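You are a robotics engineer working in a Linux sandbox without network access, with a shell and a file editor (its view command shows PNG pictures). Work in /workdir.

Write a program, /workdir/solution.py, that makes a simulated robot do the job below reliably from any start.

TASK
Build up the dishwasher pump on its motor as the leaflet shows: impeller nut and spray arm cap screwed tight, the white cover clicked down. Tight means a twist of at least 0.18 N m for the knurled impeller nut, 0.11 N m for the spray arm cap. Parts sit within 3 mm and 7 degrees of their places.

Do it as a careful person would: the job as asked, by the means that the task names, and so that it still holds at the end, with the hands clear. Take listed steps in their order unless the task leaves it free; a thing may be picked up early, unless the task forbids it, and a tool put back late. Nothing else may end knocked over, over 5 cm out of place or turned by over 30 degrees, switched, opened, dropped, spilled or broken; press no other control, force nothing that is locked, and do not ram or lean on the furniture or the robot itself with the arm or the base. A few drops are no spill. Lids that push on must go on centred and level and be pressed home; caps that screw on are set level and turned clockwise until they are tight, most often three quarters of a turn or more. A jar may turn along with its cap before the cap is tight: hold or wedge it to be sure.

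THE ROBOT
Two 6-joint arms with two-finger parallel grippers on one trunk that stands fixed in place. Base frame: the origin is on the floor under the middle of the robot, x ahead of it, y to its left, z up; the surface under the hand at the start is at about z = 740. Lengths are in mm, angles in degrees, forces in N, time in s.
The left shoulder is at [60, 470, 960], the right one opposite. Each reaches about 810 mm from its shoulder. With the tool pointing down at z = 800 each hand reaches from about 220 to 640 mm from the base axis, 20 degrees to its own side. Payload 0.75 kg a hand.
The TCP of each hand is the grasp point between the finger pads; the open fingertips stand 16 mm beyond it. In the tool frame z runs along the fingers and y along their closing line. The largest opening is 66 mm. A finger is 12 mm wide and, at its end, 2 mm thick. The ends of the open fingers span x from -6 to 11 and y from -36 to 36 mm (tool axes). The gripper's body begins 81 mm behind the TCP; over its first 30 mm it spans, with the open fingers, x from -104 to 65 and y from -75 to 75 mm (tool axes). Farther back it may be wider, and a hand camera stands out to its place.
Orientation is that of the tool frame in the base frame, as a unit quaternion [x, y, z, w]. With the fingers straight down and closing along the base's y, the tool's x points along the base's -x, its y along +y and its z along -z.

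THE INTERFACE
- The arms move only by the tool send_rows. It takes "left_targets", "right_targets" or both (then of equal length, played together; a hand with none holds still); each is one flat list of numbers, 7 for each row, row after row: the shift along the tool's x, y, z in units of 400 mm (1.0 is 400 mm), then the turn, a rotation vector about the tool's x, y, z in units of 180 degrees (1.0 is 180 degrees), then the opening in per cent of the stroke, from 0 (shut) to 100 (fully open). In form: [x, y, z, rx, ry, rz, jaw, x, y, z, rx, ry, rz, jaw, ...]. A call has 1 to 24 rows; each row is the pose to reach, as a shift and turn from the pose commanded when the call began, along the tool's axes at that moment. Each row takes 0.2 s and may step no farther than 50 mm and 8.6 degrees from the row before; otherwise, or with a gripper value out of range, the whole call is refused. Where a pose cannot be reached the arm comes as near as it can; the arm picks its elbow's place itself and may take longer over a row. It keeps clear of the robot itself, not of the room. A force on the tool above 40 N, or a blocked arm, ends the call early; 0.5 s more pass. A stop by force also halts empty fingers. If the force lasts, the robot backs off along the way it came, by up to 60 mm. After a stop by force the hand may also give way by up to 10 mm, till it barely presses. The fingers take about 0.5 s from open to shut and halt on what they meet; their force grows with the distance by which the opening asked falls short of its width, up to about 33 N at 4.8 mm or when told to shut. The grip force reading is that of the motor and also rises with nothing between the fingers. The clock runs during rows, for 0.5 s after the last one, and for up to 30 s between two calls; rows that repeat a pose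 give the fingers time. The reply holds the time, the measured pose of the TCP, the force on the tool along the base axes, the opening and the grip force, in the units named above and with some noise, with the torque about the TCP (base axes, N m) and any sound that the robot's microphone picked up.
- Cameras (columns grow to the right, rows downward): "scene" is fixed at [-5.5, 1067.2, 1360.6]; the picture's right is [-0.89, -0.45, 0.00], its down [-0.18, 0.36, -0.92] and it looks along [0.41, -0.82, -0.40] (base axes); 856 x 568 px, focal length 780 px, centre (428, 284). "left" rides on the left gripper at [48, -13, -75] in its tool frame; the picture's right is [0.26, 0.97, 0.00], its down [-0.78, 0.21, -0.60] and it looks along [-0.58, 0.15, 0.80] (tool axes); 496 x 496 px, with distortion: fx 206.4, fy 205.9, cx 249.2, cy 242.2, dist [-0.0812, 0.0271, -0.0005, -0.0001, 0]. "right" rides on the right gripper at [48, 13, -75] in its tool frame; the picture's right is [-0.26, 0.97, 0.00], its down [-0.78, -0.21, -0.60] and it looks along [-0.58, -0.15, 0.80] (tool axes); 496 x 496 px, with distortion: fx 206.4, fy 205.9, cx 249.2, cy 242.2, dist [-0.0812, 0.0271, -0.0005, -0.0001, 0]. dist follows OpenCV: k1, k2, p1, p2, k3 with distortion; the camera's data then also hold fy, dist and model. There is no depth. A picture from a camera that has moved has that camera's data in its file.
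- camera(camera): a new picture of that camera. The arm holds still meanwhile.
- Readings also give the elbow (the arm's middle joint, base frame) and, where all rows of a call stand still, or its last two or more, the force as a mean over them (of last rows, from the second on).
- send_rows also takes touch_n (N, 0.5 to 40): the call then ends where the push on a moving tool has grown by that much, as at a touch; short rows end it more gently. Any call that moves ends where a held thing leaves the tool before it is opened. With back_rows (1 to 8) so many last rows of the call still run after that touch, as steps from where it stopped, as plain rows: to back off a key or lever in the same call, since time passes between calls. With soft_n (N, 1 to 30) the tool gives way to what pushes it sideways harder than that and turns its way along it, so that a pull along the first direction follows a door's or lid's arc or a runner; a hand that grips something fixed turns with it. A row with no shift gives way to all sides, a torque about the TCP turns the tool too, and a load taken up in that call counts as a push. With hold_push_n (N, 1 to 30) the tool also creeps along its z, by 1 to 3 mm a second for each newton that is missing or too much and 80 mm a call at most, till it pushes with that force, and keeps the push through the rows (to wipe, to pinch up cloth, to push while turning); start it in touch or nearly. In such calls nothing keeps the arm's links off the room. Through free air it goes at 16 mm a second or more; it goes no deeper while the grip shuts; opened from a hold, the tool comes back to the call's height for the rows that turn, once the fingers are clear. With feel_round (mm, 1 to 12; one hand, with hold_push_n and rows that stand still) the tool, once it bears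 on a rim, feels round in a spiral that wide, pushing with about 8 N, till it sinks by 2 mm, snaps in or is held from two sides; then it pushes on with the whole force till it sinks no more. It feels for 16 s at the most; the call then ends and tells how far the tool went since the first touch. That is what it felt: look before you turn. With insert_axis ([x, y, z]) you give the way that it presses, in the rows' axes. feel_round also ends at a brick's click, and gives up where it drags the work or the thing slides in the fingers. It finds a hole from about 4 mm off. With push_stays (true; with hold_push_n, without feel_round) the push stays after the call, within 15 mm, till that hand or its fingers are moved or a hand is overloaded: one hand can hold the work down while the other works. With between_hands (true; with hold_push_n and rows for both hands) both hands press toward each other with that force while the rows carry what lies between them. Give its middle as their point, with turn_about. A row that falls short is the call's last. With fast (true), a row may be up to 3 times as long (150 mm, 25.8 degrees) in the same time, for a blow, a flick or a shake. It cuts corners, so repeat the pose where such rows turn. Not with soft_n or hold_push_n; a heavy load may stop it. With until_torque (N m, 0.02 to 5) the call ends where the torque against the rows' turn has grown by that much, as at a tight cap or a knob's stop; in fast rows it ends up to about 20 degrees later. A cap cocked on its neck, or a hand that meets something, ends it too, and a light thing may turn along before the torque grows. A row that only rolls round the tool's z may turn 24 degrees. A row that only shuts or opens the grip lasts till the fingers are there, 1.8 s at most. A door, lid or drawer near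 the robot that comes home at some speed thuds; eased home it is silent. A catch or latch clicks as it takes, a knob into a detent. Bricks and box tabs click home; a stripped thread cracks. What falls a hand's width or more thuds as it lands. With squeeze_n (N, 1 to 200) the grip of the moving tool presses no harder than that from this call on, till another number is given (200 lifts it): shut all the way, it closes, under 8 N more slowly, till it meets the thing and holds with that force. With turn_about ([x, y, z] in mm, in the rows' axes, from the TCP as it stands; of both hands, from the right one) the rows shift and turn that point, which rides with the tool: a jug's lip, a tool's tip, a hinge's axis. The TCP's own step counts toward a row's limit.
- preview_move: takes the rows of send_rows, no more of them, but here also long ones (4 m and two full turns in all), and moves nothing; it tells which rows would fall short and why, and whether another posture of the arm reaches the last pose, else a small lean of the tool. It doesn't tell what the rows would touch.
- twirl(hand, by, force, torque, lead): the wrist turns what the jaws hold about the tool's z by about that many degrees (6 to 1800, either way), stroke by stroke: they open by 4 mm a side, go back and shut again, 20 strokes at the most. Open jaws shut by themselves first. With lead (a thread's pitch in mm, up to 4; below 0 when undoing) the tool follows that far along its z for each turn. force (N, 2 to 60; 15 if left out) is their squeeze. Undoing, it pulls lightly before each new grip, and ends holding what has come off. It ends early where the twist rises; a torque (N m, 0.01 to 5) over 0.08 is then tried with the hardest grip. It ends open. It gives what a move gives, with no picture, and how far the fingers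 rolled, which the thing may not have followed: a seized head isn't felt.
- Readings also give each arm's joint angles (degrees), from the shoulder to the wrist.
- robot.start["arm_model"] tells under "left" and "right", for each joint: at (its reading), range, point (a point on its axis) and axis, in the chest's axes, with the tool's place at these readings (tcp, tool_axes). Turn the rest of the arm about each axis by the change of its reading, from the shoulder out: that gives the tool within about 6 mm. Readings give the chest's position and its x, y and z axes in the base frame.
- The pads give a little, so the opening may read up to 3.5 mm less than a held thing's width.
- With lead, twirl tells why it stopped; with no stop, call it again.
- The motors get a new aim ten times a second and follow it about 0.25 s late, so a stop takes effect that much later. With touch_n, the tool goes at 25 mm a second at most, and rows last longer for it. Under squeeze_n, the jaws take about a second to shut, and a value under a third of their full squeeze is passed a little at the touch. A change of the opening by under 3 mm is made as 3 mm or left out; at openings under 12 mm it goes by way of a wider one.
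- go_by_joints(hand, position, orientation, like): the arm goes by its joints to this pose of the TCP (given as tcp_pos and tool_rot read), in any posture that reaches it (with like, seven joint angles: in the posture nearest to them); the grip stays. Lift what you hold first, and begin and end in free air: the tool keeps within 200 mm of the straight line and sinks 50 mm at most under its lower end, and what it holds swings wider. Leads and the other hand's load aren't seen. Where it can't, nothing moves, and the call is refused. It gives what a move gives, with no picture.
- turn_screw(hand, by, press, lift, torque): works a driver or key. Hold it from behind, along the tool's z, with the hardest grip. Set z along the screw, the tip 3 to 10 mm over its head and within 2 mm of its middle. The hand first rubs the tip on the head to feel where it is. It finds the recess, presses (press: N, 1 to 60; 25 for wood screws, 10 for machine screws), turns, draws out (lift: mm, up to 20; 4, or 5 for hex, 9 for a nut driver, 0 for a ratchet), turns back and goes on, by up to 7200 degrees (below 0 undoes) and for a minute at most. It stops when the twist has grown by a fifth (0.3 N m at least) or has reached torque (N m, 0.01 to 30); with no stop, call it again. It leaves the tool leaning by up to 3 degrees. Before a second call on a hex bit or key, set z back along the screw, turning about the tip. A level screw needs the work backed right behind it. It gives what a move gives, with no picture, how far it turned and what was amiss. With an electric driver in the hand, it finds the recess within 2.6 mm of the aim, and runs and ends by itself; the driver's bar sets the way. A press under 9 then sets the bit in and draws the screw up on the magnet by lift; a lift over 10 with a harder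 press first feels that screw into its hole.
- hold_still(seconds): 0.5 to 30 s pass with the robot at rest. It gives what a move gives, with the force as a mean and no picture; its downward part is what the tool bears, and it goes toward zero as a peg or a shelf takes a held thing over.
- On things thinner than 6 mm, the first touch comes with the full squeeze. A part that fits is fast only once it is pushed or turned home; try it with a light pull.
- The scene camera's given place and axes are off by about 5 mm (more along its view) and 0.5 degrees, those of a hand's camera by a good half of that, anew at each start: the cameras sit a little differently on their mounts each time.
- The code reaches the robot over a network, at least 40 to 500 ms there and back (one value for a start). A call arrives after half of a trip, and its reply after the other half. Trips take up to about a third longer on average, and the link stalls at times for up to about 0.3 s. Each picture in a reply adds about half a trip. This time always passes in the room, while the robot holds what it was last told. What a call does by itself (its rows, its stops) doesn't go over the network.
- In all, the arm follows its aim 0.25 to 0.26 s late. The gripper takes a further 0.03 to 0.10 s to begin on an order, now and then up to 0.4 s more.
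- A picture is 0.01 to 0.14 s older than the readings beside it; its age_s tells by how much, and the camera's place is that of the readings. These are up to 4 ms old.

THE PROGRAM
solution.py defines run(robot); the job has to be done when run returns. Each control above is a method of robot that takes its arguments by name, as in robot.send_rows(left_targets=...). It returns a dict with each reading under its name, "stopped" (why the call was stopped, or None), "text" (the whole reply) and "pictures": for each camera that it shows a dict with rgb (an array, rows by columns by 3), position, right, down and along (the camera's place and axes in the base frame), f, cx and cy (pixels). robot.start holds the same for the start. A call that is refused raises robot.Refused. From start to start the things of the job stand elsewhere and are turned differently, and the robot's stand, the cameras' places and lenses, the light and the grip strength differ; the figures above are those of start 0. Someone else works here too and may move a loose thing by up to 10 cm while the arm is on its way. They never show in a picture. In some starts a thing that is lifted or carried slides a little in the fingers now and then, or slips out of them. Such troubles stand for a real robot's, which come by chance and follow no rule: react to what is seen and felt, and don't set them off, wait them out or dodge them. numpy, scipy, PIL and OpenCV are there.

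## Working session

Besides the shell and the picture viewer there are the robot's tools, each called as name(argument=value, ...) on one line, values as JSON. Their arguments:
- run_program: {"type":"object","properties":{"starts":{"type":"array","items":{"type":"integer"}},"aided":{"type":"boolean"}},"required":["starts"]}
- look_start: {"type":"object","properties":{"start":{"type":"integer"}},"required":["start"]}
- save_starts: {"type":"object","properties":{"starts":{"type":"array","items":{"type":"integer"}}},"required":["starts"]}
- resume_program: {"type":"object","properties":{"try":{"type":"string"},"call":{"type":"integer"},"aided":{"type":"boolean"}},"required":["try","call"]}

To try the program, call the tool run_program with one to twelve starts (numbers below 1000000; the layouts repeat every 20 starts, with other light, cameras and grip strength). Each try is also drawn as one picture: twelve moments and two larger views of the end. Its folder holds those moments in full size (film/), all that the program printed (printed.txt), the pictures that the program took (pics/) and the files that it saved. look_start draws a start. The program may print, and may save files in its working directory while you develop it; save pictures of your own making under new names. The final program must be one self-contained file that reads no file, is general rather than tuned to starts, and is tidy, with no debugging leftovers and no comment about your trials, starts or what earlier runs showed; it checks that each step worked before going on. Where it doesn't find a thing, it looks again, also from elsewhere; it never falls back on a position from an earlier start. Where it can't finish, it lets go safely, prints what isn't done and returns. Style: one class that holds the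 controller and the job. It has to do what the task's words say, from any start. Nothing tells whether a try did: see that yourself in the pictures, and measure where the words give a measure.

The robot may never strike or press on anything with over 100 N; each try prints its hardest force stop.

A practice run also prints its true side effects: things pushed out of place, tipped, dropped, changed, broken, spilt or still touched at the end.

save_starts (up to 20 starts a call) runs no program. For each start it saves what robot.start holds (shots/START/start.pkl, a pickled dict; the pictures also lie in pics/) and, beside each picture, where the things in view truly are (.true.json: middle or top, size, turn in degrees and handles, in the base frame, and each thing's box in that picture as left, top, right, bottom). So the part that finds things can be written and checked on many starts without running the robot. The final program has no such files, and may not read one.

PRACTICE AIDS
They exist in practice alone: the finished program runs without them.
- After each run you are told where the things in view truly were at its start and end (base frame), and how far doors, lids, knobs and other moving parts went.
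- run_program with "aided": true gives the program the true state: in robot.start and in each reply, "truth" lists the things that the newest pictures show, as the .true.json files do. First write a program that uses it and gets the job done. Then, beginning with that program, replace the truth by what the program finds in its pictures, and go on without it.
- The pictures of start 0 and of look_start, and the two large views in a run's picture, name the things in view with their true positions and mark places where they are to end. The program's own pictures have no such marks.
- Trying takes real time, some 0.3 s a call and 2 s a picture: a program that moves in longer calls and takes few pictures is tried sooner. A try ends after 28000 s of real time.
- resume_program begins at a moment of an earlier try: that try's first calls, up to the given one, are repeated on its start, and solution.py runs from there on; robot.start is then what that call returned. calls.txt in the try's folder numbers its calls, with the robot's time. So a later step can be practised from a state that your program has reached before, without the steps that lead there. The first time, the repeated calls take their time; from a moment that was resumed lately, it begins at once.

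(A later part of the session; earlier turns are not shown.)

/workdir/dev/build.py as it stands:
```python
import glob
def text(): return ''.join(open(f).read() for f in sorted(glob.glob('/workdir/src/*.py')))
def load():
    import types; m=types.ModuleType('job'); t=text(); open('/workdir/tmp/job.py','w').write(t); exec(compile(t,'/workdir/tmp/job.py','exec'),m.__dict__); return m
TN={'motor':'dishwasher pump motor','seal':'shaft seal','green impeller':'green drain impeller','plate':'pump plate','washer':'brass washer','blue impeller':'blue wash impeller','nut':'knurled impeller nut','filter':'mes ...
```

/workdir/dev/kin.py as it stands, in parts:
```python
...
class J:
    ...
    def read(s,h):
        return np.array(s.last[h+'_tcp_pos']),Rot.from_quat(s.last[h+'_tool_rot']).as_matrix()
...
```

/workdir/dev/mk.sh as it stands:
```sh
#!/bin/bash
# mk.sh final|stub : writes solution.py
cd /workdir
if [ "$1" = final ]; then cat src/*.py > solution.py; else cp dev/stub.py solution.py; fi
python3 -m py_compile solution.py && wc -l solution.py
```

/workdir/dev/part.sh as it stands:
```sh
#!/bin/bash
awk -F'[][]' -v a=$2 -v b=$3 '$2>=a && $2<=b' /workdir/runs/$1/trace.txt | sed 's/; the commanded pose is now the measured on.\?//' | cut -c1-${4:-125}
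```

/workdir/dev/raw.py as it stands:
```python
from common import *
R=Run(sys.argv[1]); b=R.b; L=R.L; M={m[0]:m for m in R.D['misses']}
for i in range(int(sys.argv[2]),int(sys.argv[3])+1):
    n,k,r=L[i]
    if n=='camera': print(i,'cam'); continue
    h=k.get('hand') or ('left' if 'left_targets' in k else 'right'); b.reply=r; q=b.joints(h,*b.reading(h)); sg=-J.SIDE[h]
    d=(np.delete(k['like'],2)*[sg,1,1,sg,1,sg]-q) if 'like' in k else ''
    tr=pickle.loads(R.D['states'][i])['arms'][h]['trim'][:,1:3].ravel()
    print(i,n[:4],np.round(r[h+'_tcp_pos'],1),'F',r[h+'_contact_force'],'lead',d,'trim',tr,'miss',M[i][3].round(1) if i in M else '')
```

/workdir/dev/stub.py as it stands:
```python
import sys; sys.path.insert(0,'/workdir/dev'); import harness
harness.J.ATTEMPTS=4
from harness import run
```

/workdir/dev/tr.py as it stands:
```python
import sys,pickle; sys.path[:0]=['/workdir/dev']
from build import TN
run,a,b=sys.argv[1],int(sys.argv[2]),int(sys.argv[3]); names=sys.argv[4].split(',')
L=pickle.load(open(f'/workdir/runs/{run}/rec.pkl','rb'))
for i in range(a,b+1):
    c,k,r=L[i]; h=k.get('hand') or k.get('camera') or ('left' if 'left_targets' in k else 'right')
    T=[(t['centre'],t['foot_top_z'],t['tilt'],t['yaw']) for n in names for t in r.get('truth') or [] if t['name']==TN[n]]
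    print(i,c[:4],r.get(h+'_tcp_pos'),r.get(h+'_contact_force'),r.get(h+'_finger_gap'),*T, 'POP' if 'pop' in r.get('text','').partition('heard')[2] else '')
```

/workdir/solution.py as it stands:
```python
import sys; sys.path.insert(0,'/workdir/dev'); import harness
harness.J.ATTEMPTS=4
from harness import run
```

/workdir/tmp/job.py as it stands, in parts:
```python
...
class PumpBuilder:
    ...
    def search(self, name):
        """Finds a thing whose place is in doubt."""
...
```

```bash
cd /workdir && python3 dev/raw.py 063_start111 804 850 | cut -c1-230; python3 dev/tr.py 063_start111 804 850 'spray arm' | cut -c1-200
```

```text
804 go_b [ 480.5 -479.8  766.9] F [-0.5, -0.3, -1.6] lead [ 0.08 -2.17 -0.56 -0.04 -0.01  0.22] trim [-0.04 -0.    0.03  0.08] miss [ 1.3 -0.   0.9]
805 go_b [ 478.7 -479.5  765.1] F [3.2, -0.7, -0.4] lead [ 0.02 -1.52  0.05 -0.22 -0.24 -0.05] trim [-0.04 -0.    0.03  0.08] miss [-0.5  0.2 -0.9]
806 go_b [ 478.7 -479.4  765. ] F [1.4, -0.1, 0.0] lead [-0.07 -1.1  -0.45  0.21  0.12 -0.13] trim [-0.04 -0.    0.03  0.08] miss 
807 send [ 477.9 -479.3  765. ] F [-0.4, -0.7, 0.5] lead  trim [-0.04 -0.    0.03  0.08] miss 
808 go_b [ 478.  -479.1  780.5] F [-0.3, 0.6, -2.4] lead [ 0.03 -2.5  -0.79 -0.27  0.44  0.26] trim [-0.04 -0.    0.03  0.08] miss 
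809 go_b [ 477.7 -479.   798.4] F [-0.2, 0.5, -3.1] lead [ 0.15 -2.4  -0.89 -0.37  0.43  0.41] trim [-0.04 -0.    0.03  0.08] miss [-0.3  0.4 -1.7]
810 cam
811 go_b [ 478.1 -479.3  839.7] F [-1.2, 0.5, -0.2] lead [ 0.   -2.15 -0.84  0.04  0.33  0.01] trim [-0.04 -0.    0.03  0.08] miss 
812 go_b [ 477.8 -479.3  840.1] F [-0.4, 0.1, -0.5] lead [-0.   -1.14 -0.21 -0.03 -0.43  0.13] trim [-0.04 -0.    0.03  0.08] miss 
813 go_b [ 477.7 -479.   840.1] F [-1.6, -0.1, -0.3] lead [ 0.01 -1.11 -0.38 -0.2  -0.06  0.26] trim [-0.04 -0.    0.03  0.08] miss 
814 send [ 477.8 -479.8  840.2] F [-0.1, 0.5, 0.3] lead  trim [-0.04 -0.    0.03  0.08] miss 
815 go_b [ 477.9 -480.   848.2] F [0.3, -0.2, -2.4] lead [ 0.02 -2.18 -0.86 -0.03  0.3   0.05] trim [-0.04 -0.    0.03  0.08] miss [ 0.1 -0.2 -0. ]
816 go_b [ 478.2 -479.8  860.7] F [0.2, -0.3, -2.2] lead [ 0.12 -2.12 -0.86 -0.06  0.35 -0.03] trim [-0.04 -0.    0.03  0.08] miss [0.4 0.1 0.4]
817 go_b [ 478.6 -479.9  909. ] F [-0.3, -0.1, -2.5] lead [ 0.06 -2.23 -0.83 -0.11  0.35  0.31] trim [-0.02  0.    0.03  0.08] miss 
818 go_b [ 478.6 -479.9  957.9] F [0.0, -0.9, -2.2] lead [ 0.11 -2.18 -0.92 -0.05  0.47  0.07] trim [-0.06  0.01  0.03  0.08] miss [ 0.3  0.1 -0.1]
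819 go_b [ 479.1 -480.   958.5] F [1.5, 0.8, 0.9] lead [ 0.07 -1.12 -0.26 -0.17 -0.04  0.26] trim [-0.06  0.    0.03  0.08] miss 
820 send [ 479.1 -480.7  958.6] F [1.2, -0.1, -0.1] lead  trim [-0.06  0.    0.03  0.08] miss 
821 go_b [ 478.3 -479.9  980.5] F [-2.9, 0.2, -0.4] lead [ 0.26 -0.   -1.   -0.2   0.53  0.4 ] trim [-0.06  0.    0.03  0.08] miss [ 0.1 -0.3  0.4]
822 cam
823 go_b [ 479.9 -481.   956.8] F [-0.3, 0.1, 0.8] lead [-0.1  -0.17  0.17  0.03 -0.33  0.17] trim [-0.06 -0.02  0.1   0.08] miss [ 0.3 -0.5 -0.7]
824 go_b [ 479.9 -480.6  893.5] F [1.7, -0.3, 0.6] lead [ 0.23 -0.2   0.25 -0.06 -0.42  0.37] trim [-0.06 -0.02  0.05  0.07] miss [ 0.4 -0.2 -0.2]
825 cam
826 go_b [ 479.9 -480.6  925.2] F [-0.3, 0.2, -1.2] lead [-0.   -2.31 -0.93  0.1   0.46  0.08] trim [-0.06 -0.02  0.01  0.09] miss 
827 go_b [ 479.9 -480.7  957.9] F [0.6, -0.6, -2.9] lead [-0.15 -2.28 -0.87  0.17  0.39  0.1 ] trim [-0.05 -0.03  0.01  0.09] miss [ 0.2 -0.2  0.4]
828 go_b [ 480.6 -478.8  957. ] F [4.4, -0.9, 0.3] lead [ 0.07 -2.36  0.35  0.04 -0.66  0.04] trim [-0.04 -0.02  0.01  0.09] miss [-0.   0.8 -0.6]
829 go_b [ 480.6 -479.4  890.5] F [-0.1, 1.2, 1.3] lead [-0.05 -0.06  0.16 -0.21 -0.35  0.12] trim [-0.13 -0.02  0.01  0.12] miss 
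830 go_b [ 480.  -479.1  823.6] F [0.7, -0.7, 1.3] lead [ 0.07  0.01  0.02  0.16 -0.27 -0.39] trim [-0.13 -0.02  0.04  0.11] miss [-0.5  0.1 -0.1]
831 cam
832 go_b [ 480.2 -478.9  804.8] F [0.6, 0.4, 0.9] lead [-0.2  -0.11  0.19  0.26 -0.36 -0.49] trim [-0.13 -0.02  0.09  0.07] miss 
833 go_b [ 480.5 -478.9  786.8] F [0.6, 0.1, 1.4] lead [-0.26 -0.14  0.16  0.44 -0.28 -0.64] trim [-0.13 -0.02  0.05  0.08] miss [ 0.1  0.  -0.5]
834 cam
835 go_b [ 481.4 -479.6  779.2] F [0.4, 0.9, 1.3] lead [-0.11 -0.05 -0.06  0.16 -0.1  -0.22] trim [-0.13 -0.02  0.02  0.07] miss 
836 go_b [ 480.4 -479.2  770.5] F [-1.1, -1.0, 1.4] lead [ 0.09 -0.16 -0.23  0.31 -0.43 -0.5 ] trim [-0.13 -0.02  0.05  0.07] miss [ 0.1 -0.1 -0.3]
837 go_b [ 480.5 -479.3  765.8] F [0.6, 0.4, 1.5] lead [-0.13 -0.17  0.29  0.34 -0.5  -0.53] trim [-0.13 -0.02  0.01  0.07] miss [ 0.2 -0.2 -0. ]
838 go_b [ 479.1 -479.3  765.6] F [-1.7, 0.2, -1.1] lead [-0.06 -1.13 -0.51  0.27 -0.14 -0.14] trim [-0.13 -0.02  0.01  0.07] miss 
839 send [ 479.5 -478.8  765.6] F [-0.9, 0.2, 1.1] lead  trim [-0.13 -0.02  0.01  0.07] miss 
840 go_b [ 480.4 -478.8  782.4] F [-0.7, 0.2, -2.5] lead [-0.01 -2.57 -0.5   0.04  0.06  0.1 ] trim [-0.13 -0.02  0.01  0.07] miss 
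841 go_b [ 480.8 -478.5  783.6] F [-0.3, 0.2, 0.3] lead [ 0.01 -4.79  0.05 -0.22  2.72  0.35] trim [-0.13 -0.02  0.01  0.07] miss 
842 go_b [ 481.5 -478.4  783.7] F [0.7, 0.4, -0.7] lead [-0.02 -1.23 -0.29  0.04  0.09  0.2 ] trim [-0.13 -0.02  0.01  0.07] miss 
843 go_b [ 481.6 -478.4  783.7] F [-1.2, -0.1, -0.5] lead [-0.01 -1.17 -0.44  0.05  0.17  0.09] trim [-0.13 -0.02  0.01  0.07] miss 
844 send [ 481.8 -478.1  783.9] F [-0.4, 0.5, 0.1] lead  trim [-0.13 -0.02  0.01  0.07] miss 
845 go_b [ 482.5 -477.9  791.6] F [-0.1, -0.6, -1.3] lead [-0.04 -2.45 -0.64  0.03  0.19  0.09] trim [-0.13 -0.02  0.01  0.07] miss [ 0.7  0.2 -0.3]
846 go_b [ 480.3 -478.3  802.9] F [1.0, -0.1, -2.5] lead [-0.1  -2.39 -0.45  0.01  0.05 -0.2 ] trim [-0.13 -0.02  0.01  0.07] miss [-1.5 -0.2 -1.1]
847 go_b [ 481.3 -478.4  842.3] F [0.4, 0.4, -2.4] lead [ 0.04 -2.34 -0.73 -0.08  0.29  0.41] trim [-0.19 -0.02  0.01  0.07] miss 
848 go_b [ 480.8 -478.   881.2] F [0.4, 0.1, -2.1] lead [ 0.08 -2.2  -0.91 -0.16  0.46  0.13] trim [-0.2   0.01  0.01  0.07] miss 
849 go_b [ 480.4 -479.4  919.8] F [0.2, 0.9, -2.0] lead [-0.09 -2.21 -0.81  0.04  0.22 -0.28] trim [-0.13  0.    0.01  0.07] miss 
850 go_b [ 480.8 -478.2  958.6] F [0.1, -0.6, -2.1] lead [ 0.06 -2.12 -0.88  0.29  0.46 -0.03] trim [-0.1   0.02  0.01  0.07] miss [0.3 0.4 0.8]
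804 go_b [480.5, -479.8, 766.9] [-0.5, -0.3, -1.6] 65.9 ([478.0, -481.0, 753.0], [744.0, 762.0], 0, 0.0) 
805 go_b [478.7, -479.5, 765.1] [3.2, -0.7, -0.4] 65.9 ([478.0, -481.0, 753.0], [744.0, 762.0], 0, 0.0) 
806 go_b [478.7, -479.4, 765.0] [1.4, -0.1, 0.0] 65.9 ([478.0, -481.0, 753.0], [744.0, 762.0], 0, 0.0) 
807 send [477.9, -479.3, 765.0] [-0.4, -0.7, 0.5] 49.3 ([478.0, -480.0, 753.0], [744.0, 762.0], 0, 0.0) 
808 go_b [478.0, -479.1, 780.5] [-0.3, 0.6, -2.4] 49.3 ([479.0, -480.0, 769.0], [759.0, 778.0], 0, 0.0) 
809 go_b [477.7, -479.0, 798.4] [-0.2, 0.5, -3.1] 49.3 ([478.0, -479.0, 786.0], [777.0, 796.0], 0, 0.0) 
810 came None None None ([478.0, -479.0, 787.0], [777.0, 796.0], 0, 0.0) 
811 go_b [478.1, -479.3, 839.7] [-1.2, 0.5, -0.2] 18.2 ([479.0, -479.0, 753.0], [744.0, 762.0], 0, -1.0) 
812 go_b [477.8, -479.3, 840.1] [-0.4, 0.1, -0.5] 0.0 ([479.0, -479.0, 753.0], [744.0, 762.0], 0, -1.0) 
813 go_b [477.7, -479.0, 840.1] [-1.6, -0.1, -0.3] 0.0 ([479.0, -479.0, 753.0], [744.0, 762.0], 0, -1.0) 
814 send [477.8, -479.8, 840.2] [-0.1, 0.5, 0.3] 13.0 ([479.0, -479.0, 753.0], [744.0, 762.0], 0, -1.0) 
815 go_b [477.9, -480.0, 848.2] [0.3, -0.2, -2.4] 13.0 ([479.0, -479.0, 753.0], [744.0, 762.0], 0, -1.0) 
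816 go_b [478.2, -479.8, 860.7] [0.2, -0.3, -2.2] 13.0 ([479.0, -479.0, 753.0], [744.0, 762.0], 0, -1.0) 
817 go_b [478.6, -479.9, 909.0] [-0.3, -0.1, -2.5] 13.0 ([479.0, -479.0, 753.0], [744.0, 762.0], 0, -1.0) 
818 go_b [478.6, -479.9, 957.9] [0.0, -0.9, -2.2] 13.0 ([479.0, -479.0, 753.0], [744.0, 762.0], 0, -1.0) 
819 go_b [479.1, -480.0, 958.5] [1.5, 0.8, 0.9] 13.0 ([479.0, -479.0, 753.0], [744.0, 762.0], 0, -1.0) 
820 send [479.1, -480.7, 958.6] [1.2, -0.1, -0.1] 65.9 ([479.0, -479.0, 753.0], [744.0, 762.0], 0, -1.0) 
821 go_b [478.3, -479.9, 980.5] [-2.9, 0.2, -0.4] 65.9 ([479.0, -479.0, 753.0], [744.0, 762.0], 0, -1.0) 
822 came None None None ([479.0, -479.0, 753.0], [744.0, 762.0], 0, -1.0) 
823 go_b [479.9, -481.0, 956.8] [-0.3, 0.1, 0.8] 65.9 ([479.0, -479.0, 753.0], [744.0, 762.0], 0, -1.0) 
824 go_b [479.9, -480.6, 893.5] [1.7, -0.3, 0.6] 65.9 ([479.0, -479.0, 753.0], [744.0, 762.0], 0, -1.0) 
825 came None None None ([479.0, -479.0, 753.0], [744.0, 762.0], 0, -1.0) 
826 go_b [479.9, -480.6, 925.2] [-0.3, 0.2, -1.2] 65.9 ([479.0, -479.0, 753.0], [744.0, 762.0], 0, -1.0) 
827 go_b [479.9, -480.7, 957.9] [0.6, -0.6, -2.9] 65.9 ([479.0, -479.0, 753.0], [744.0, 762.0], 0, -1.0) 
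828 go_b [480.6, -478.8, 957.0] [4.4, -0.9, 0.3] 65.9 ([479.0, -479.0, 753.0], [744.0, 762.0], 0, -1.0) 
829 go_b [480.6, -479.4, 890.5] [-0.1, 1.2, 1.3] 65.9 ([479.0, -479.0, 753.0], [744.0, 762.0], 0, -1.0) 
830 go_b [480.0, -479.1, 823.6] [0.7, -0.7, 1.3] 65.9 ([479.0, -479.0, 753.0], [744.0, 762.0], 0, -1.0) 
831 came None None None ([479.0, -479.0, 753.0], [744.0, 762.0], 0, -1.0) 
832 go_b [480.2, -478.9, 804.8] [0.6, 0.4, 0.9] 65.9 ([479.0, -479.0, 753.0], [744.0, 762.0], 0, -1.0) 
833 go_b [480.5, -478.9, 786.8] [0.6, 0.1, 1.4] 65.9 ([479.0, -479.0, 753.0], [744.0, 762.0], 0, -1.0) 
834 came None None None ([479.0, -479.0, 753.0], [744.0, 762.0], 0, -1.0) 
835 go_b [481.4, -479.6, 779.2] [0.4, 0.9, 1.3] 65.9 ([479.0, -479.0, 753.0], [744.0, 762.0], 0, -1.0) 
836 go_b [480.4, -479.2, 770.5] [-1.1, -1.0, 1.4] 65.9 ([479.0, -479.0, 753.0], [744.0, 762.0], 0, -1.0) 
837 go_b [480.5, -479.3, 765.8] [0.6, 0.4, 1.5] 65.9 ([479.0, -479.0, 753.0], [744.0, 762.0], 0, -1.0) 
838 go_b [479.1, -479.3, 765.6] [-1.7, 0.2, -1.1] 65.9 ([479.0, -479.0, 753.0], [744.0, 762.0], 0, -1.0) 
839 send [479.5, -478.8, 765.6] [-0.9, 0.2, 1.1] 49.3 ([479.0, -479.0, 753.0], [744.0, 762.0], 0, -1.0) 
840 go_b [480.4, -478.8, 782.4] [-0.7, 0.2, -2.5] 50.3 ([480.0, -480.0, 758.0], [746.0, 769.0], 5, -1.0) 
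841 go_b [480.8, -478.5, 783.6] [-0.3, 0.2, 0.3] 18.3 ([480.0, -481.0, 753.0], [744.0, 762.0], 0, -1.0) 
842 go_b [481.5, -478.4, 783.7] [0.7, 0.4, -0.7] 0.0 ([480.0, -481.0, 753.0], [744.0, 762.0], 0, -1.0) 
843 go_b [481.6, -478.4, 783.7] [-1.2, -0.1, -0.5] 0.0 ([480.0, -481.0, 753.0], [744.0, 762.0], 0, -1.0) 
844 send [481.8, -478.1, 783.9] [-0.4, 0.5, 0.1] 13.0 ([480.0, -481.0, 753.0], [744.0, 762.0], 0, -1.0) 
845 go_b [482.5, -477.9, 791.6] [-0.1, -0.6, -1.3] 13.0 ([480.0, -481.0, 753.0], [744.0, 762.0], 0, -1.0) 
846 go_b [480.3, -478.3, 802.9] [1.0, -0.1, -2.5] 13.0 ([480.0, -481.0, 753.0], [744.0, 762.0], 0, -1.0) 
847 go_b [481.3, -478.4, 842.3] [0.4, 0.4, -2.4] 13.0 ([480.0, -481.0, 753.0], [744.0, 762.0], 0, -1.0) 
848 go_b [480.8, -478.0, 881.2] [0.4, 0.1, -2.1] 13.0 ([480.0, -481.0, 753.0], [744.0, 762.0], 0, -1.0) 
849 go_b [480.4, -479.4, 919.8] [0.2, 0.9, -2.0] 13.0 ([480.0, -481.0, 753.0], [744.0, 762.0], 0, -1.0) 
850 go_b [480.8, -478.2, 958.6] [0.1, -0.6, -2.1] 13.0 ([480.0, -481.0, 753.0], [744.0, 762.0], 0, -1.0) 
```

```bash
cd /workdir
dev/mk.sh final; awk 'length>120{print FILENAME": "FNR": "length}' src/*.py; python3 - <<'E'
import ast,re,collections
s=open('/workdir/solution.py').read(); t=ast.parse(s)
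defs=[n.name for n in ast.walk(t) if isinstance(n,(ast.FunctionDef,ast.ClassDef))]+[x.id for n in t.body if isinstance(n,ast.Assign) for tg in n.targets for x in ast.walk(tg) if isinstance(x,ast.Name)]
for d in defs:
    if len(re.findall(r'\b'+d+r'\b',s))<2: print('unused',d)
for f in ast.walk(t):
    if isinstance(f,ast.FunctionDef):
        st={n.id for n in ast.walk(f) if isinstance(n,ast.Name) and isinstance(n.ctx,ast.Store)}|{a.arg for a in f.args.args}
        ld={n.id for n in ast.walk(f) if isinstance(n,ast.Name) and isinstance(n.ctx,ast.Load)}
        if st-ld-{'_','self'}: print(f.name,st-ld-{'_','self'})
E
grep -l "left the tool" runs/*/trace.txt | head -30
```

```text
1470 solution.py
src/c_vision.py: 359: 123
src/d_motion.py: 89: 121
src/d_motion.py: 146: 123
src/e_job.py: 394: 125
runs/025_start8/trace.txt
runs/045_start0/trace.txt
runs/047_start1/trace.txt
runs/049_start13/trace.txt
runs/052_start63/trace.txt
runs/052_start66/trace.txt
runs/054_start74/trace.txt
runs/054_start76/trace.txt
runs/060_start904/trace.txt
runs/060_start935/trace.txt
runs/063_start105/trace.txt
runs/063_start111/trace.txt
runs/063_start116/trace.txt
```

```bash
cd /workdir && for r in 045_start0 047_start1 049_start13 052_start63 052_start66 054_start74 054_start76 060_start904 060_start935 063_start105; do echo "== $r"; grep -B2 -A1 "STOP.*left the tool" runs/$r/trace.txt | sed 's/; the commanded pose is now the measured on.\?//' | cut -c1-130; done; grep -l "slipped out" runs/*/trace.txt; ls runs | wc -l; grep -l "built up" runs/*/printed.txt | wc -l
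```

```text
== 045_start0
[543] 0.3 T0 0.03 stop True turned 2.0 T -0.08 yaw -135.0 7.0 gap 24.3
[546] 0.35 T0 0.06 stop False turned 35.5 T 0.07 yaw -137.0 6.0 gap 21.4
[547]   STOP stopped (right hand): the held thing left the tool []
== 047_start1
[240]    shut 21.1 tool miss [ 0.2 -0.1 -0.2] F [-1.4, -0.1, 1.2]
[243]   92.5 153.6 40.3 t0.4 (92 154 40 t0) .71 m.00 g21.1 Fz-2
[247]   STOP stopped (left hand): the held thing left the tool ['heard: thud']
[247] TROUBLE stopped (left hand): the held thing left the tool
--
[468]   0.5 -0.9 113.9 t1.1 (0 0 112 t0) .62 m.70 g43.3 Fz-0
[471]    shut 24.8 tool miss [ 1.1  0.  -0.6] F [2.2, -2.6, -0.6]
[473]   STOP stopped in row 24 (left hand): the held thing left the tool []
[473]    stroke 287 T [0.06, 0.03, 0.02] F [5.2, -5.8, -1.2] [ 12.4  -0.5 131.2] gap 0.0 yaw -145.0
--
[706]   0.1 0.1 179.5 t0.2 (-2 0 180 t1) .64 m.77 g37.7 Fz0 ->179
[708]   2.0 0.4 170.3 t12.2 (-1 0 166 t11) .75 m.76 g37.7 Fz1 ->174 SHIFT[1.2 1.7 0.4]0.36>0.76
[709]   STOP stopped (right hand): the held thing left the tool []
[709] TROUBLE stopped (right hand): the held thing left the tool
== 049_start13
[928]    shut 39.0 tool miss [ 0.2 -0.8 -0.7] F [2.4, 1.3, 0.2]
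[930] S -1 e [ 0.8 -0.2] mv [ 0.3 -0.8] end [ 1.2 -0.7  9. ] F [ 0.8 -0.2  9.4] turn 274.0 t4.4 
[931]   STOP stopped (right hand): the held thing left the tool []
== 052_start63
[107]   -0.6 0.6 124.5 t0.2 (-2 2 126 t2) .49 m.77 g25.5 Fz-2 ->126
[109]   0.1 0.6 119.7 t0.2 (-2 2 122 t2) .52 m.78 g25.5 Fz1 ->121
[110]   STOP stopped (left hand): the held thing left the tool []
[110] TROUBLE stopped (left hand): the held thing left the tool
--
[127]   0.5 -0.4 47.6 t17.2 (0 0 46 t0) .35 m.68 g48.4 Fz2
[135]    shut 26.7 tool miss [ 2.2 -2.8  3.8] F [-0.3, -0.8, 0.3]
[137]   STOP stopped (left hand): the held thing left the tool []
[137] TROUBLE stopped (left hand): the held thing left the tool
--
[392]   -1.0 1.1 122.6 t0.2 (0 0 119 t0) .63 m.82 g24.4 Fz-2 ->121
[394]   -0.6 0.6 121.7 t0.2 (0 0 119 t0) .64 m.81 g24.6 Fz9 ->118
[395]   STOP stopped (left hand): the held thing left the tool []
[395] TROUBLE stopped (left hand): the held thing left the tool
== 052_start66
[372]   -0.8 0.7 122.1 t0.3 (0 0 119 t0) .64 m.81 g24.6 Fz-6 ->126
[374]   -0.9 1.1 122.6 t1.0 (0 0 119 t0) .59 m.78 g24.1 Fz-3 ->126 SHIFT[-1.7  2.3 -9.9]0.13>0.62
[375]   STOP stopped (left hand): the held thing left the tool []
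[375] TROUBLE stopped (left hand): the held thing left the tool
--
[850]   0.4 -0.8 170.3 t0.8 (0 0 170 t0) .65 m.79 g57.5 Fz1
[853]    shut 39.7 tool miss [ 0.3 -0.6  1.7] F [1.7, -2.3, 0.7]
[855]   STOP stopped in row 22 (left hand): the held thing left the tool []
[855]    stroke 254 T [-0.05, -0.02, 0.02] F [-0.7, 0.9, 0.3] [  1.8   0.5 186.5] gap 38.4 yaw -157.0
== 054_start74
[915]   1.0 -0.3 166.8 t0.4 (0 0 167 t0) .67 m.77 g58.6 Fz-1
[918]    shut 39.7 tool miss [ 0.8  0.2 -2.3] F [2.6, -2.1, 1.1]
[920]   STOP stopped in row 6 (left hand): the held thing left the tool []
[920]    stroke 63 T [-0.03, 0.01, 0.13] F [2.6, -0.9, 0.0] [  3.7   0.3 184.4] gap 39.5 yaw -166.0
== 054_start76
[822]   0.5 -0.1 170.1 t0.5 (0 0 170 t0) .62 m.78 g57.5 Fz-0
[825]    shut 39.4 tool miss [-0.5 -1.4  2.4] F [0.6, -1.3, -1.1]
[827]   STOP stopped in row 3 (left hand): the held thing left the tool []
[827]    stroke 35 T [-0.09, -0.12, 0.0] F [-1.4, 2.7, -2.6] [ -3.5  -2.8 189.8] gap 38.3 yaw 52.0
== 060_start904
[494]    shut 24.7 tool miss [1.2 0.  0.9] F [-0.5, -1.1, 0.6]
[499]    shut 24.7 tool miss [ 0.7 -0.2 -0.1] F [3.2, -0.8, -0.7]
[501]   STOP stopped in row 6 (left hand): the held thing left the tool []
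[501]    stroke 68 T [0.03, 0.03, -0.01] F [1.3, -1.0, 0.9] [-12.4 -11.7 132.9] gap 0.0 yaw -157.0
--
[518]    shut 24.5 tool miss [ 1.1  0.8 -0.7] F [2.5, -2.0, -0.3]
[523]    shut 24.5 tool miss [ 1.1 -0.7  1.3] F [-0.4, 0.1, -0.8]
[525]   STOP stopped in row 3 (left hand): the held thing left the tool []
[525]    stroke 34 T [0.02, 0.06, -0.02] F [1.3, -1.6, 3.5] [ -9.3 -12.8 134.2] gap 0.0 yaw -157.0
[529]   -0.2 -1.5 114.6 t1.5 (0 0 112 t0) .59 m.71 g43.5 Fz-1
[532]    shut 24.5 tool miss [ 0.9  0.3 -0.3] F [3.8, -2.5, 0.2]
[534]   STOP stopped in row 10 (left hand): the held thing left the tool []
[534]    stroke 110 T [-0.03, 0.01, 0.06] F [-5.1, 4.5, 1.1] [-11.5  -2.4 135.3] gap 0.0 yaw -157.0
== 060_start935
[844]    shut 39.8 tool miss [ 0.5 -1.1 -0.1] F [-0.3, 0.4, 0.4]
[853]    shut 39.8 tool miss [ 0.6 -0.6  1.5] F [1.1, -1.1, 1.0]
[855]   STOP stopped in row 20 (left hand): the held thing left the tool []
[855]    stroke 231 T [0.11, 0.02, -0.01] F [2.0, -2.3, -0.7] [  4.5   1.7 185.7] gap 38.6 yaw -68.0
== 063_start105
[956]    shut 39.7 tool miss [ 1.9 -0.2  1.9] F [0.4, 0.6, -0.4]
[962]    shut 39.5 tool miss [ 0.6 -0.5 -0.4] F [-0.9, -1.1, -1.4]
[964]   STOP stopped in row 7 (right hand): the held thing left the tool []
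[964]    stroke 71 T [-0.1, 0.04, 0.0] F [0.4, 1.9, 1.7] [  1.6  -2.1 185.3] gap 38.8 yaw -127.0
109
44
```

```bash
cd /workdir && dev/part.sh 060_start904 470 575 150; dev/part.sh 047_start1 462 500 150
```

```text
[473]    shut 24.7 tool miss [0.6 0.5 0.3] F [0.1, -0.4, -0.2]
[475]   STOP stopped in row 3 (left hand): the torque grew by the amount asked []
[475]    stroke 26 T [0.05, 0.09, -0.16] F [1.9, -3.7, 1.3] [ -0.7  -3.4 132.2] gap 24.1 yaw -156.0
[479]   0.5 -1.4 114.7 t1.9 (0 0 112 t0) .57 m.74 g43.0 Fz-1
[485]    shut 24.5 tool miss [ 0.7 -0.4 -0.5] F [3.1, -2.9, 1.9]
[487]    stroke 47 T [-0.06, -0.01, 0.08] F [-9.5, 1.1, 6.0] [ -8.   -7.8 131.6] gap 16.5 yaw -156.0
[491]   0.2 -1.4 114.5 t1.7 (0 0 112 t0) .63 m.75 g43.5 Fz0
[494]    shut 24.7 tool miss [1.2 0.  0.9] F [-0.5, -1.1, 0.6]
[499]    shut 24.7 tool miss [ 0.7 -0.2 -0.1] F [3.2, -0.8, -0.7]
[501]   STOP stopped in row 6 (left hand): the held thing left the tool []
[501]    stroke 68 T [0.03, 0.03, -0.01] F [1.3, -1.0, 0.9] [-12.4 -11.7 132.9] gap 0.0 yaw -157.0
[505]   0.1 -1.4 114.7 t1.5 (0 0 112 t0) .58 m.75 g43.7 Fz-1
[508]    shut 24.5 tool miss [1.4 0.1 0.9] F [2.2, -2.1, 2.4]
[513]    shut 24.5 tool miss [ 1.2 -0.7 -0.1] F [0.8, -1.3, -2.2]
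[518]    shut 24.5 tool miss [ 1.1  0.8 -0.7] F [2.5, -2.0, -0.3]
[523]    shut 24.5 tool miss [ 1.1 -0.7  1.3] F [-0.4, 0.1, -0.8]
[525]   STOP stopped in row 3 (left hand): the held thing left the tool []
[525]    stroke 34 T [0.02, 0.06, -0.02] F [1.3, -1.6, 3.5] [ -9.3 -12.8 134.2] gap 0.0 yaw -157.0
[529]   -0.2 -1.5 114.6 t1.5 (0 0 112 t0) .59 m.71 g43.5 Fz-1
[532]    shut 24.5 tool miss [ 0.9  0.3 -0.3] F [3.8, -2.5, 0.2]
[534]   STOP stopped in row 10 (left hand): the held thing left the tool []
[534]    stroke 110 T [-0.03, 0.01, 0.06] F [-5.1, 4.5, 1.1] [-11.5  -2.4 135.3] gap 0.0 yaw -157.0
[538]   -0.5 -1.3 115.9 t1.4 (0 1 113 t2) .56 m.44 g44.0 Fz-0
[545]    shut 0.0 tool miss [ -8.1 -10.9   6.6] F [0.2, -0.5, -1.0]
[552]    shut 24.8 tool miss [ 2.1  0.9 -0.6] F [2.5, 0.2, -1.7]
[560]    shut 24.8 tool miss [ 1.5  0.4 -0.2] F [1.5, -1.2, -1.5]
[566]    shut 24.7 tool miss [2.3 0.2 2.4] F [1.0, -0.4, -0.3]
[568]   STOP stopped in row 3 (left hand): the torque grew by the amount asked []
[568]    stroke 22 T [-0.03, 0.05, -0.21] F [-0.7, 0.8, 0.9] [  1.7  -3.2 134.9] gap 24.3 yaw -157.0
[572]   0.4 -1.4 113.2 t1.2 (0 0 112 t0) .53 m.75 g43.2 Fz-1
[462]    shut 25.5 tool miss [ 1.1  0.3 -0.2] F [0.6, 0.8, -0.3]
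[464]    stroke 288 T [0.11, 0.05, 0.0] F [-0.1, -0.1, 8.5] [  1.3  -0.3 130.6] gap 25.5 yaw 41.0
[468]   0.5 -0.9 113.9 t1.1 (0 0 112 t0) .62 m.70 g43.3 Fz-0
[471]    shut 24.8 tool miss [ 1.1  0.  -0.6] F [2.2, -2.6, -0.6]
[473]   STOP stopped in row 24 (left hand): the held thing left the tool []
[473]    stroke 287 T [0.06, 0.03, 0.02] F [5.2, -5.8, -1.2] [ 12.4  -0.5 131.2] gap 0.0 yaw -145.0
[473] TROUBLE stopped in row 24 (left hand): the held thing left the tool
[478] search nut
[486]   0.0 0.0 114.0 t0.0 (0 0 112 t0) .59 m.76 g65.9 Fz-0
[486] found 0.0 0.0 114.0 t0.0 (0 0 112 t0)
[486] screw nut
[488]   0.1 0.3 114.3 t0.1 (0 0 112 t0) .63 m.75 g65.9 Fz-2
[494]   0.3 -0.3 112.4 t1.7 (0 0 112 t0) .56 m.70 g42.9 Fz-1
[497]    shut 25.2 tool miss [ 1.2  0.8 -0.4] F [-0.6, 0.7, -0.9]
[499]   STOP stopped in row 16 (left hand): the torque grew by the amount asked []
[499]    stroke 175 T [-0.01, 0.06, -0.11] F [-4.0, 5.7, 2.5] [ -1.7   3.2 129.1] gap 24.4 yaw -148.0
```

```bash
cd /workdir && cat > dev/t35.py <<'E'
import pickle,glob,sys,numpy as np,re
for d in sorted(glob.glob('/workdir/runs/0[56]*/')):
    try: L=pickle.load(open(d+'rec.pkl','rb'))
    except Exception: continue
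    out=[];G=[]
    for i,(c,k,r) in enumerate(L):
        if c=='send_rows' and k.get('until_torque')==.21:
            h='left' if 'left_targets' in k else 'right'; p=L[i-1][2]
            G.append(p.get(h+'_grasp_force',0)); firm=k[h+'_targets'][5]<3/180
            st=r['stopped'] or ''; s='T' if 'torque' in st else 'L' if 'left the' in st else '-'
            row=re.search(r'row (\d+)',st)
            if s!='-' or firm or r[h+'_finger_gap']<23.5: out.append(('f' if firm else '')+s+(row.group(1) if row and firm else '')+('(%.0f)'%r[h+'_finger_gap'] if r[h+'_finger_gap']<23.5 else ''))
    if G: print(d[14:-1],h[0],'%.1f'%np.median(G),' '.join(out))
E
python3 dev/t35.py
```

```text
050_start44 l 33.0 T fT22(21) fT4
050_start51 r 32.9 T fT6 fT7
052_start62 r 32.9 T fT6 fT5
052_start63 l 33.0 T fT4 fT3
052_start65 r 33.0 T fT4 fT4
052_start66 l 32.2 T(23) fT5 fT6
053_start67 l 29.9 T fT6 fT7
053_start68 l 32.2 T fT5 fT6
053_start70 r 33.1 T fT23(20) fT4
053_start78 r 32.0 T fT3 fT4
053_start83 l 31.1 T fT3 fT4
054_start72 r 32.8 T fT8 fT7(23)
054_start73 r 31.9 T fT11 fT12
054_start74 l 33.0 T fT5 fT5
054_start75 l 32.8 T fT6 fT6
054_start76 l 33.0 T fT7 fT8
054_start77 l 33.0 T fT5 fT4
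054_start81 l 32.8 T fT3 fT4
057_start79 l 32.7 T fT4 fT3
057_start80 r 32.9 T fT3 fT3
057_start84 l 33.0 T fT3 fT4
057_start89 r 32.9 T fT3 fT3
057_start91 r 33.0 T fT3 fT3
057_start93 r 32.8 T(22) f-(21) T(22) f-(22) T(22) fT24(22) f-(22) T(22) f-(22) T(22) f-(22) T(22) f-(22) T(23) f-(22) T(23) f-(22) T(23) f-(23) T(22)
057_start98 r 32.8 T fT3 fT3
060_start904 l 32.8 T f-(16) T f-(16) L(0) L(0) L(0) T fT4 fT4
060_start908 l 32.9 T fT7 fT10
060_start910 r 31.1 T fT8 fT10
060_start921 l 33.0 T fT3 fT3
060_start93 r 33.0 T fT3 fT3
060_start932 r 28.0 T fT13 fT3
060_start935 l 33.0 T fT4 fT3
060_start94 l 32.9 T fT8 fT8
063_start100 r 33.0 T(23) fT3 fT3
063_start102 r 30.9 T fT11 fT3
063_start105 r 33.1 T fT3 fT3
063_start107 l 33.0 T fT8 fT8
063_start111 r 27.8 T fT10 fT4
063_start116 l 33.2 T fT3 fT3
063_start119 l 30.9 T fT3 fT3
063_start921 l 33.0 T fT8 fT9
```

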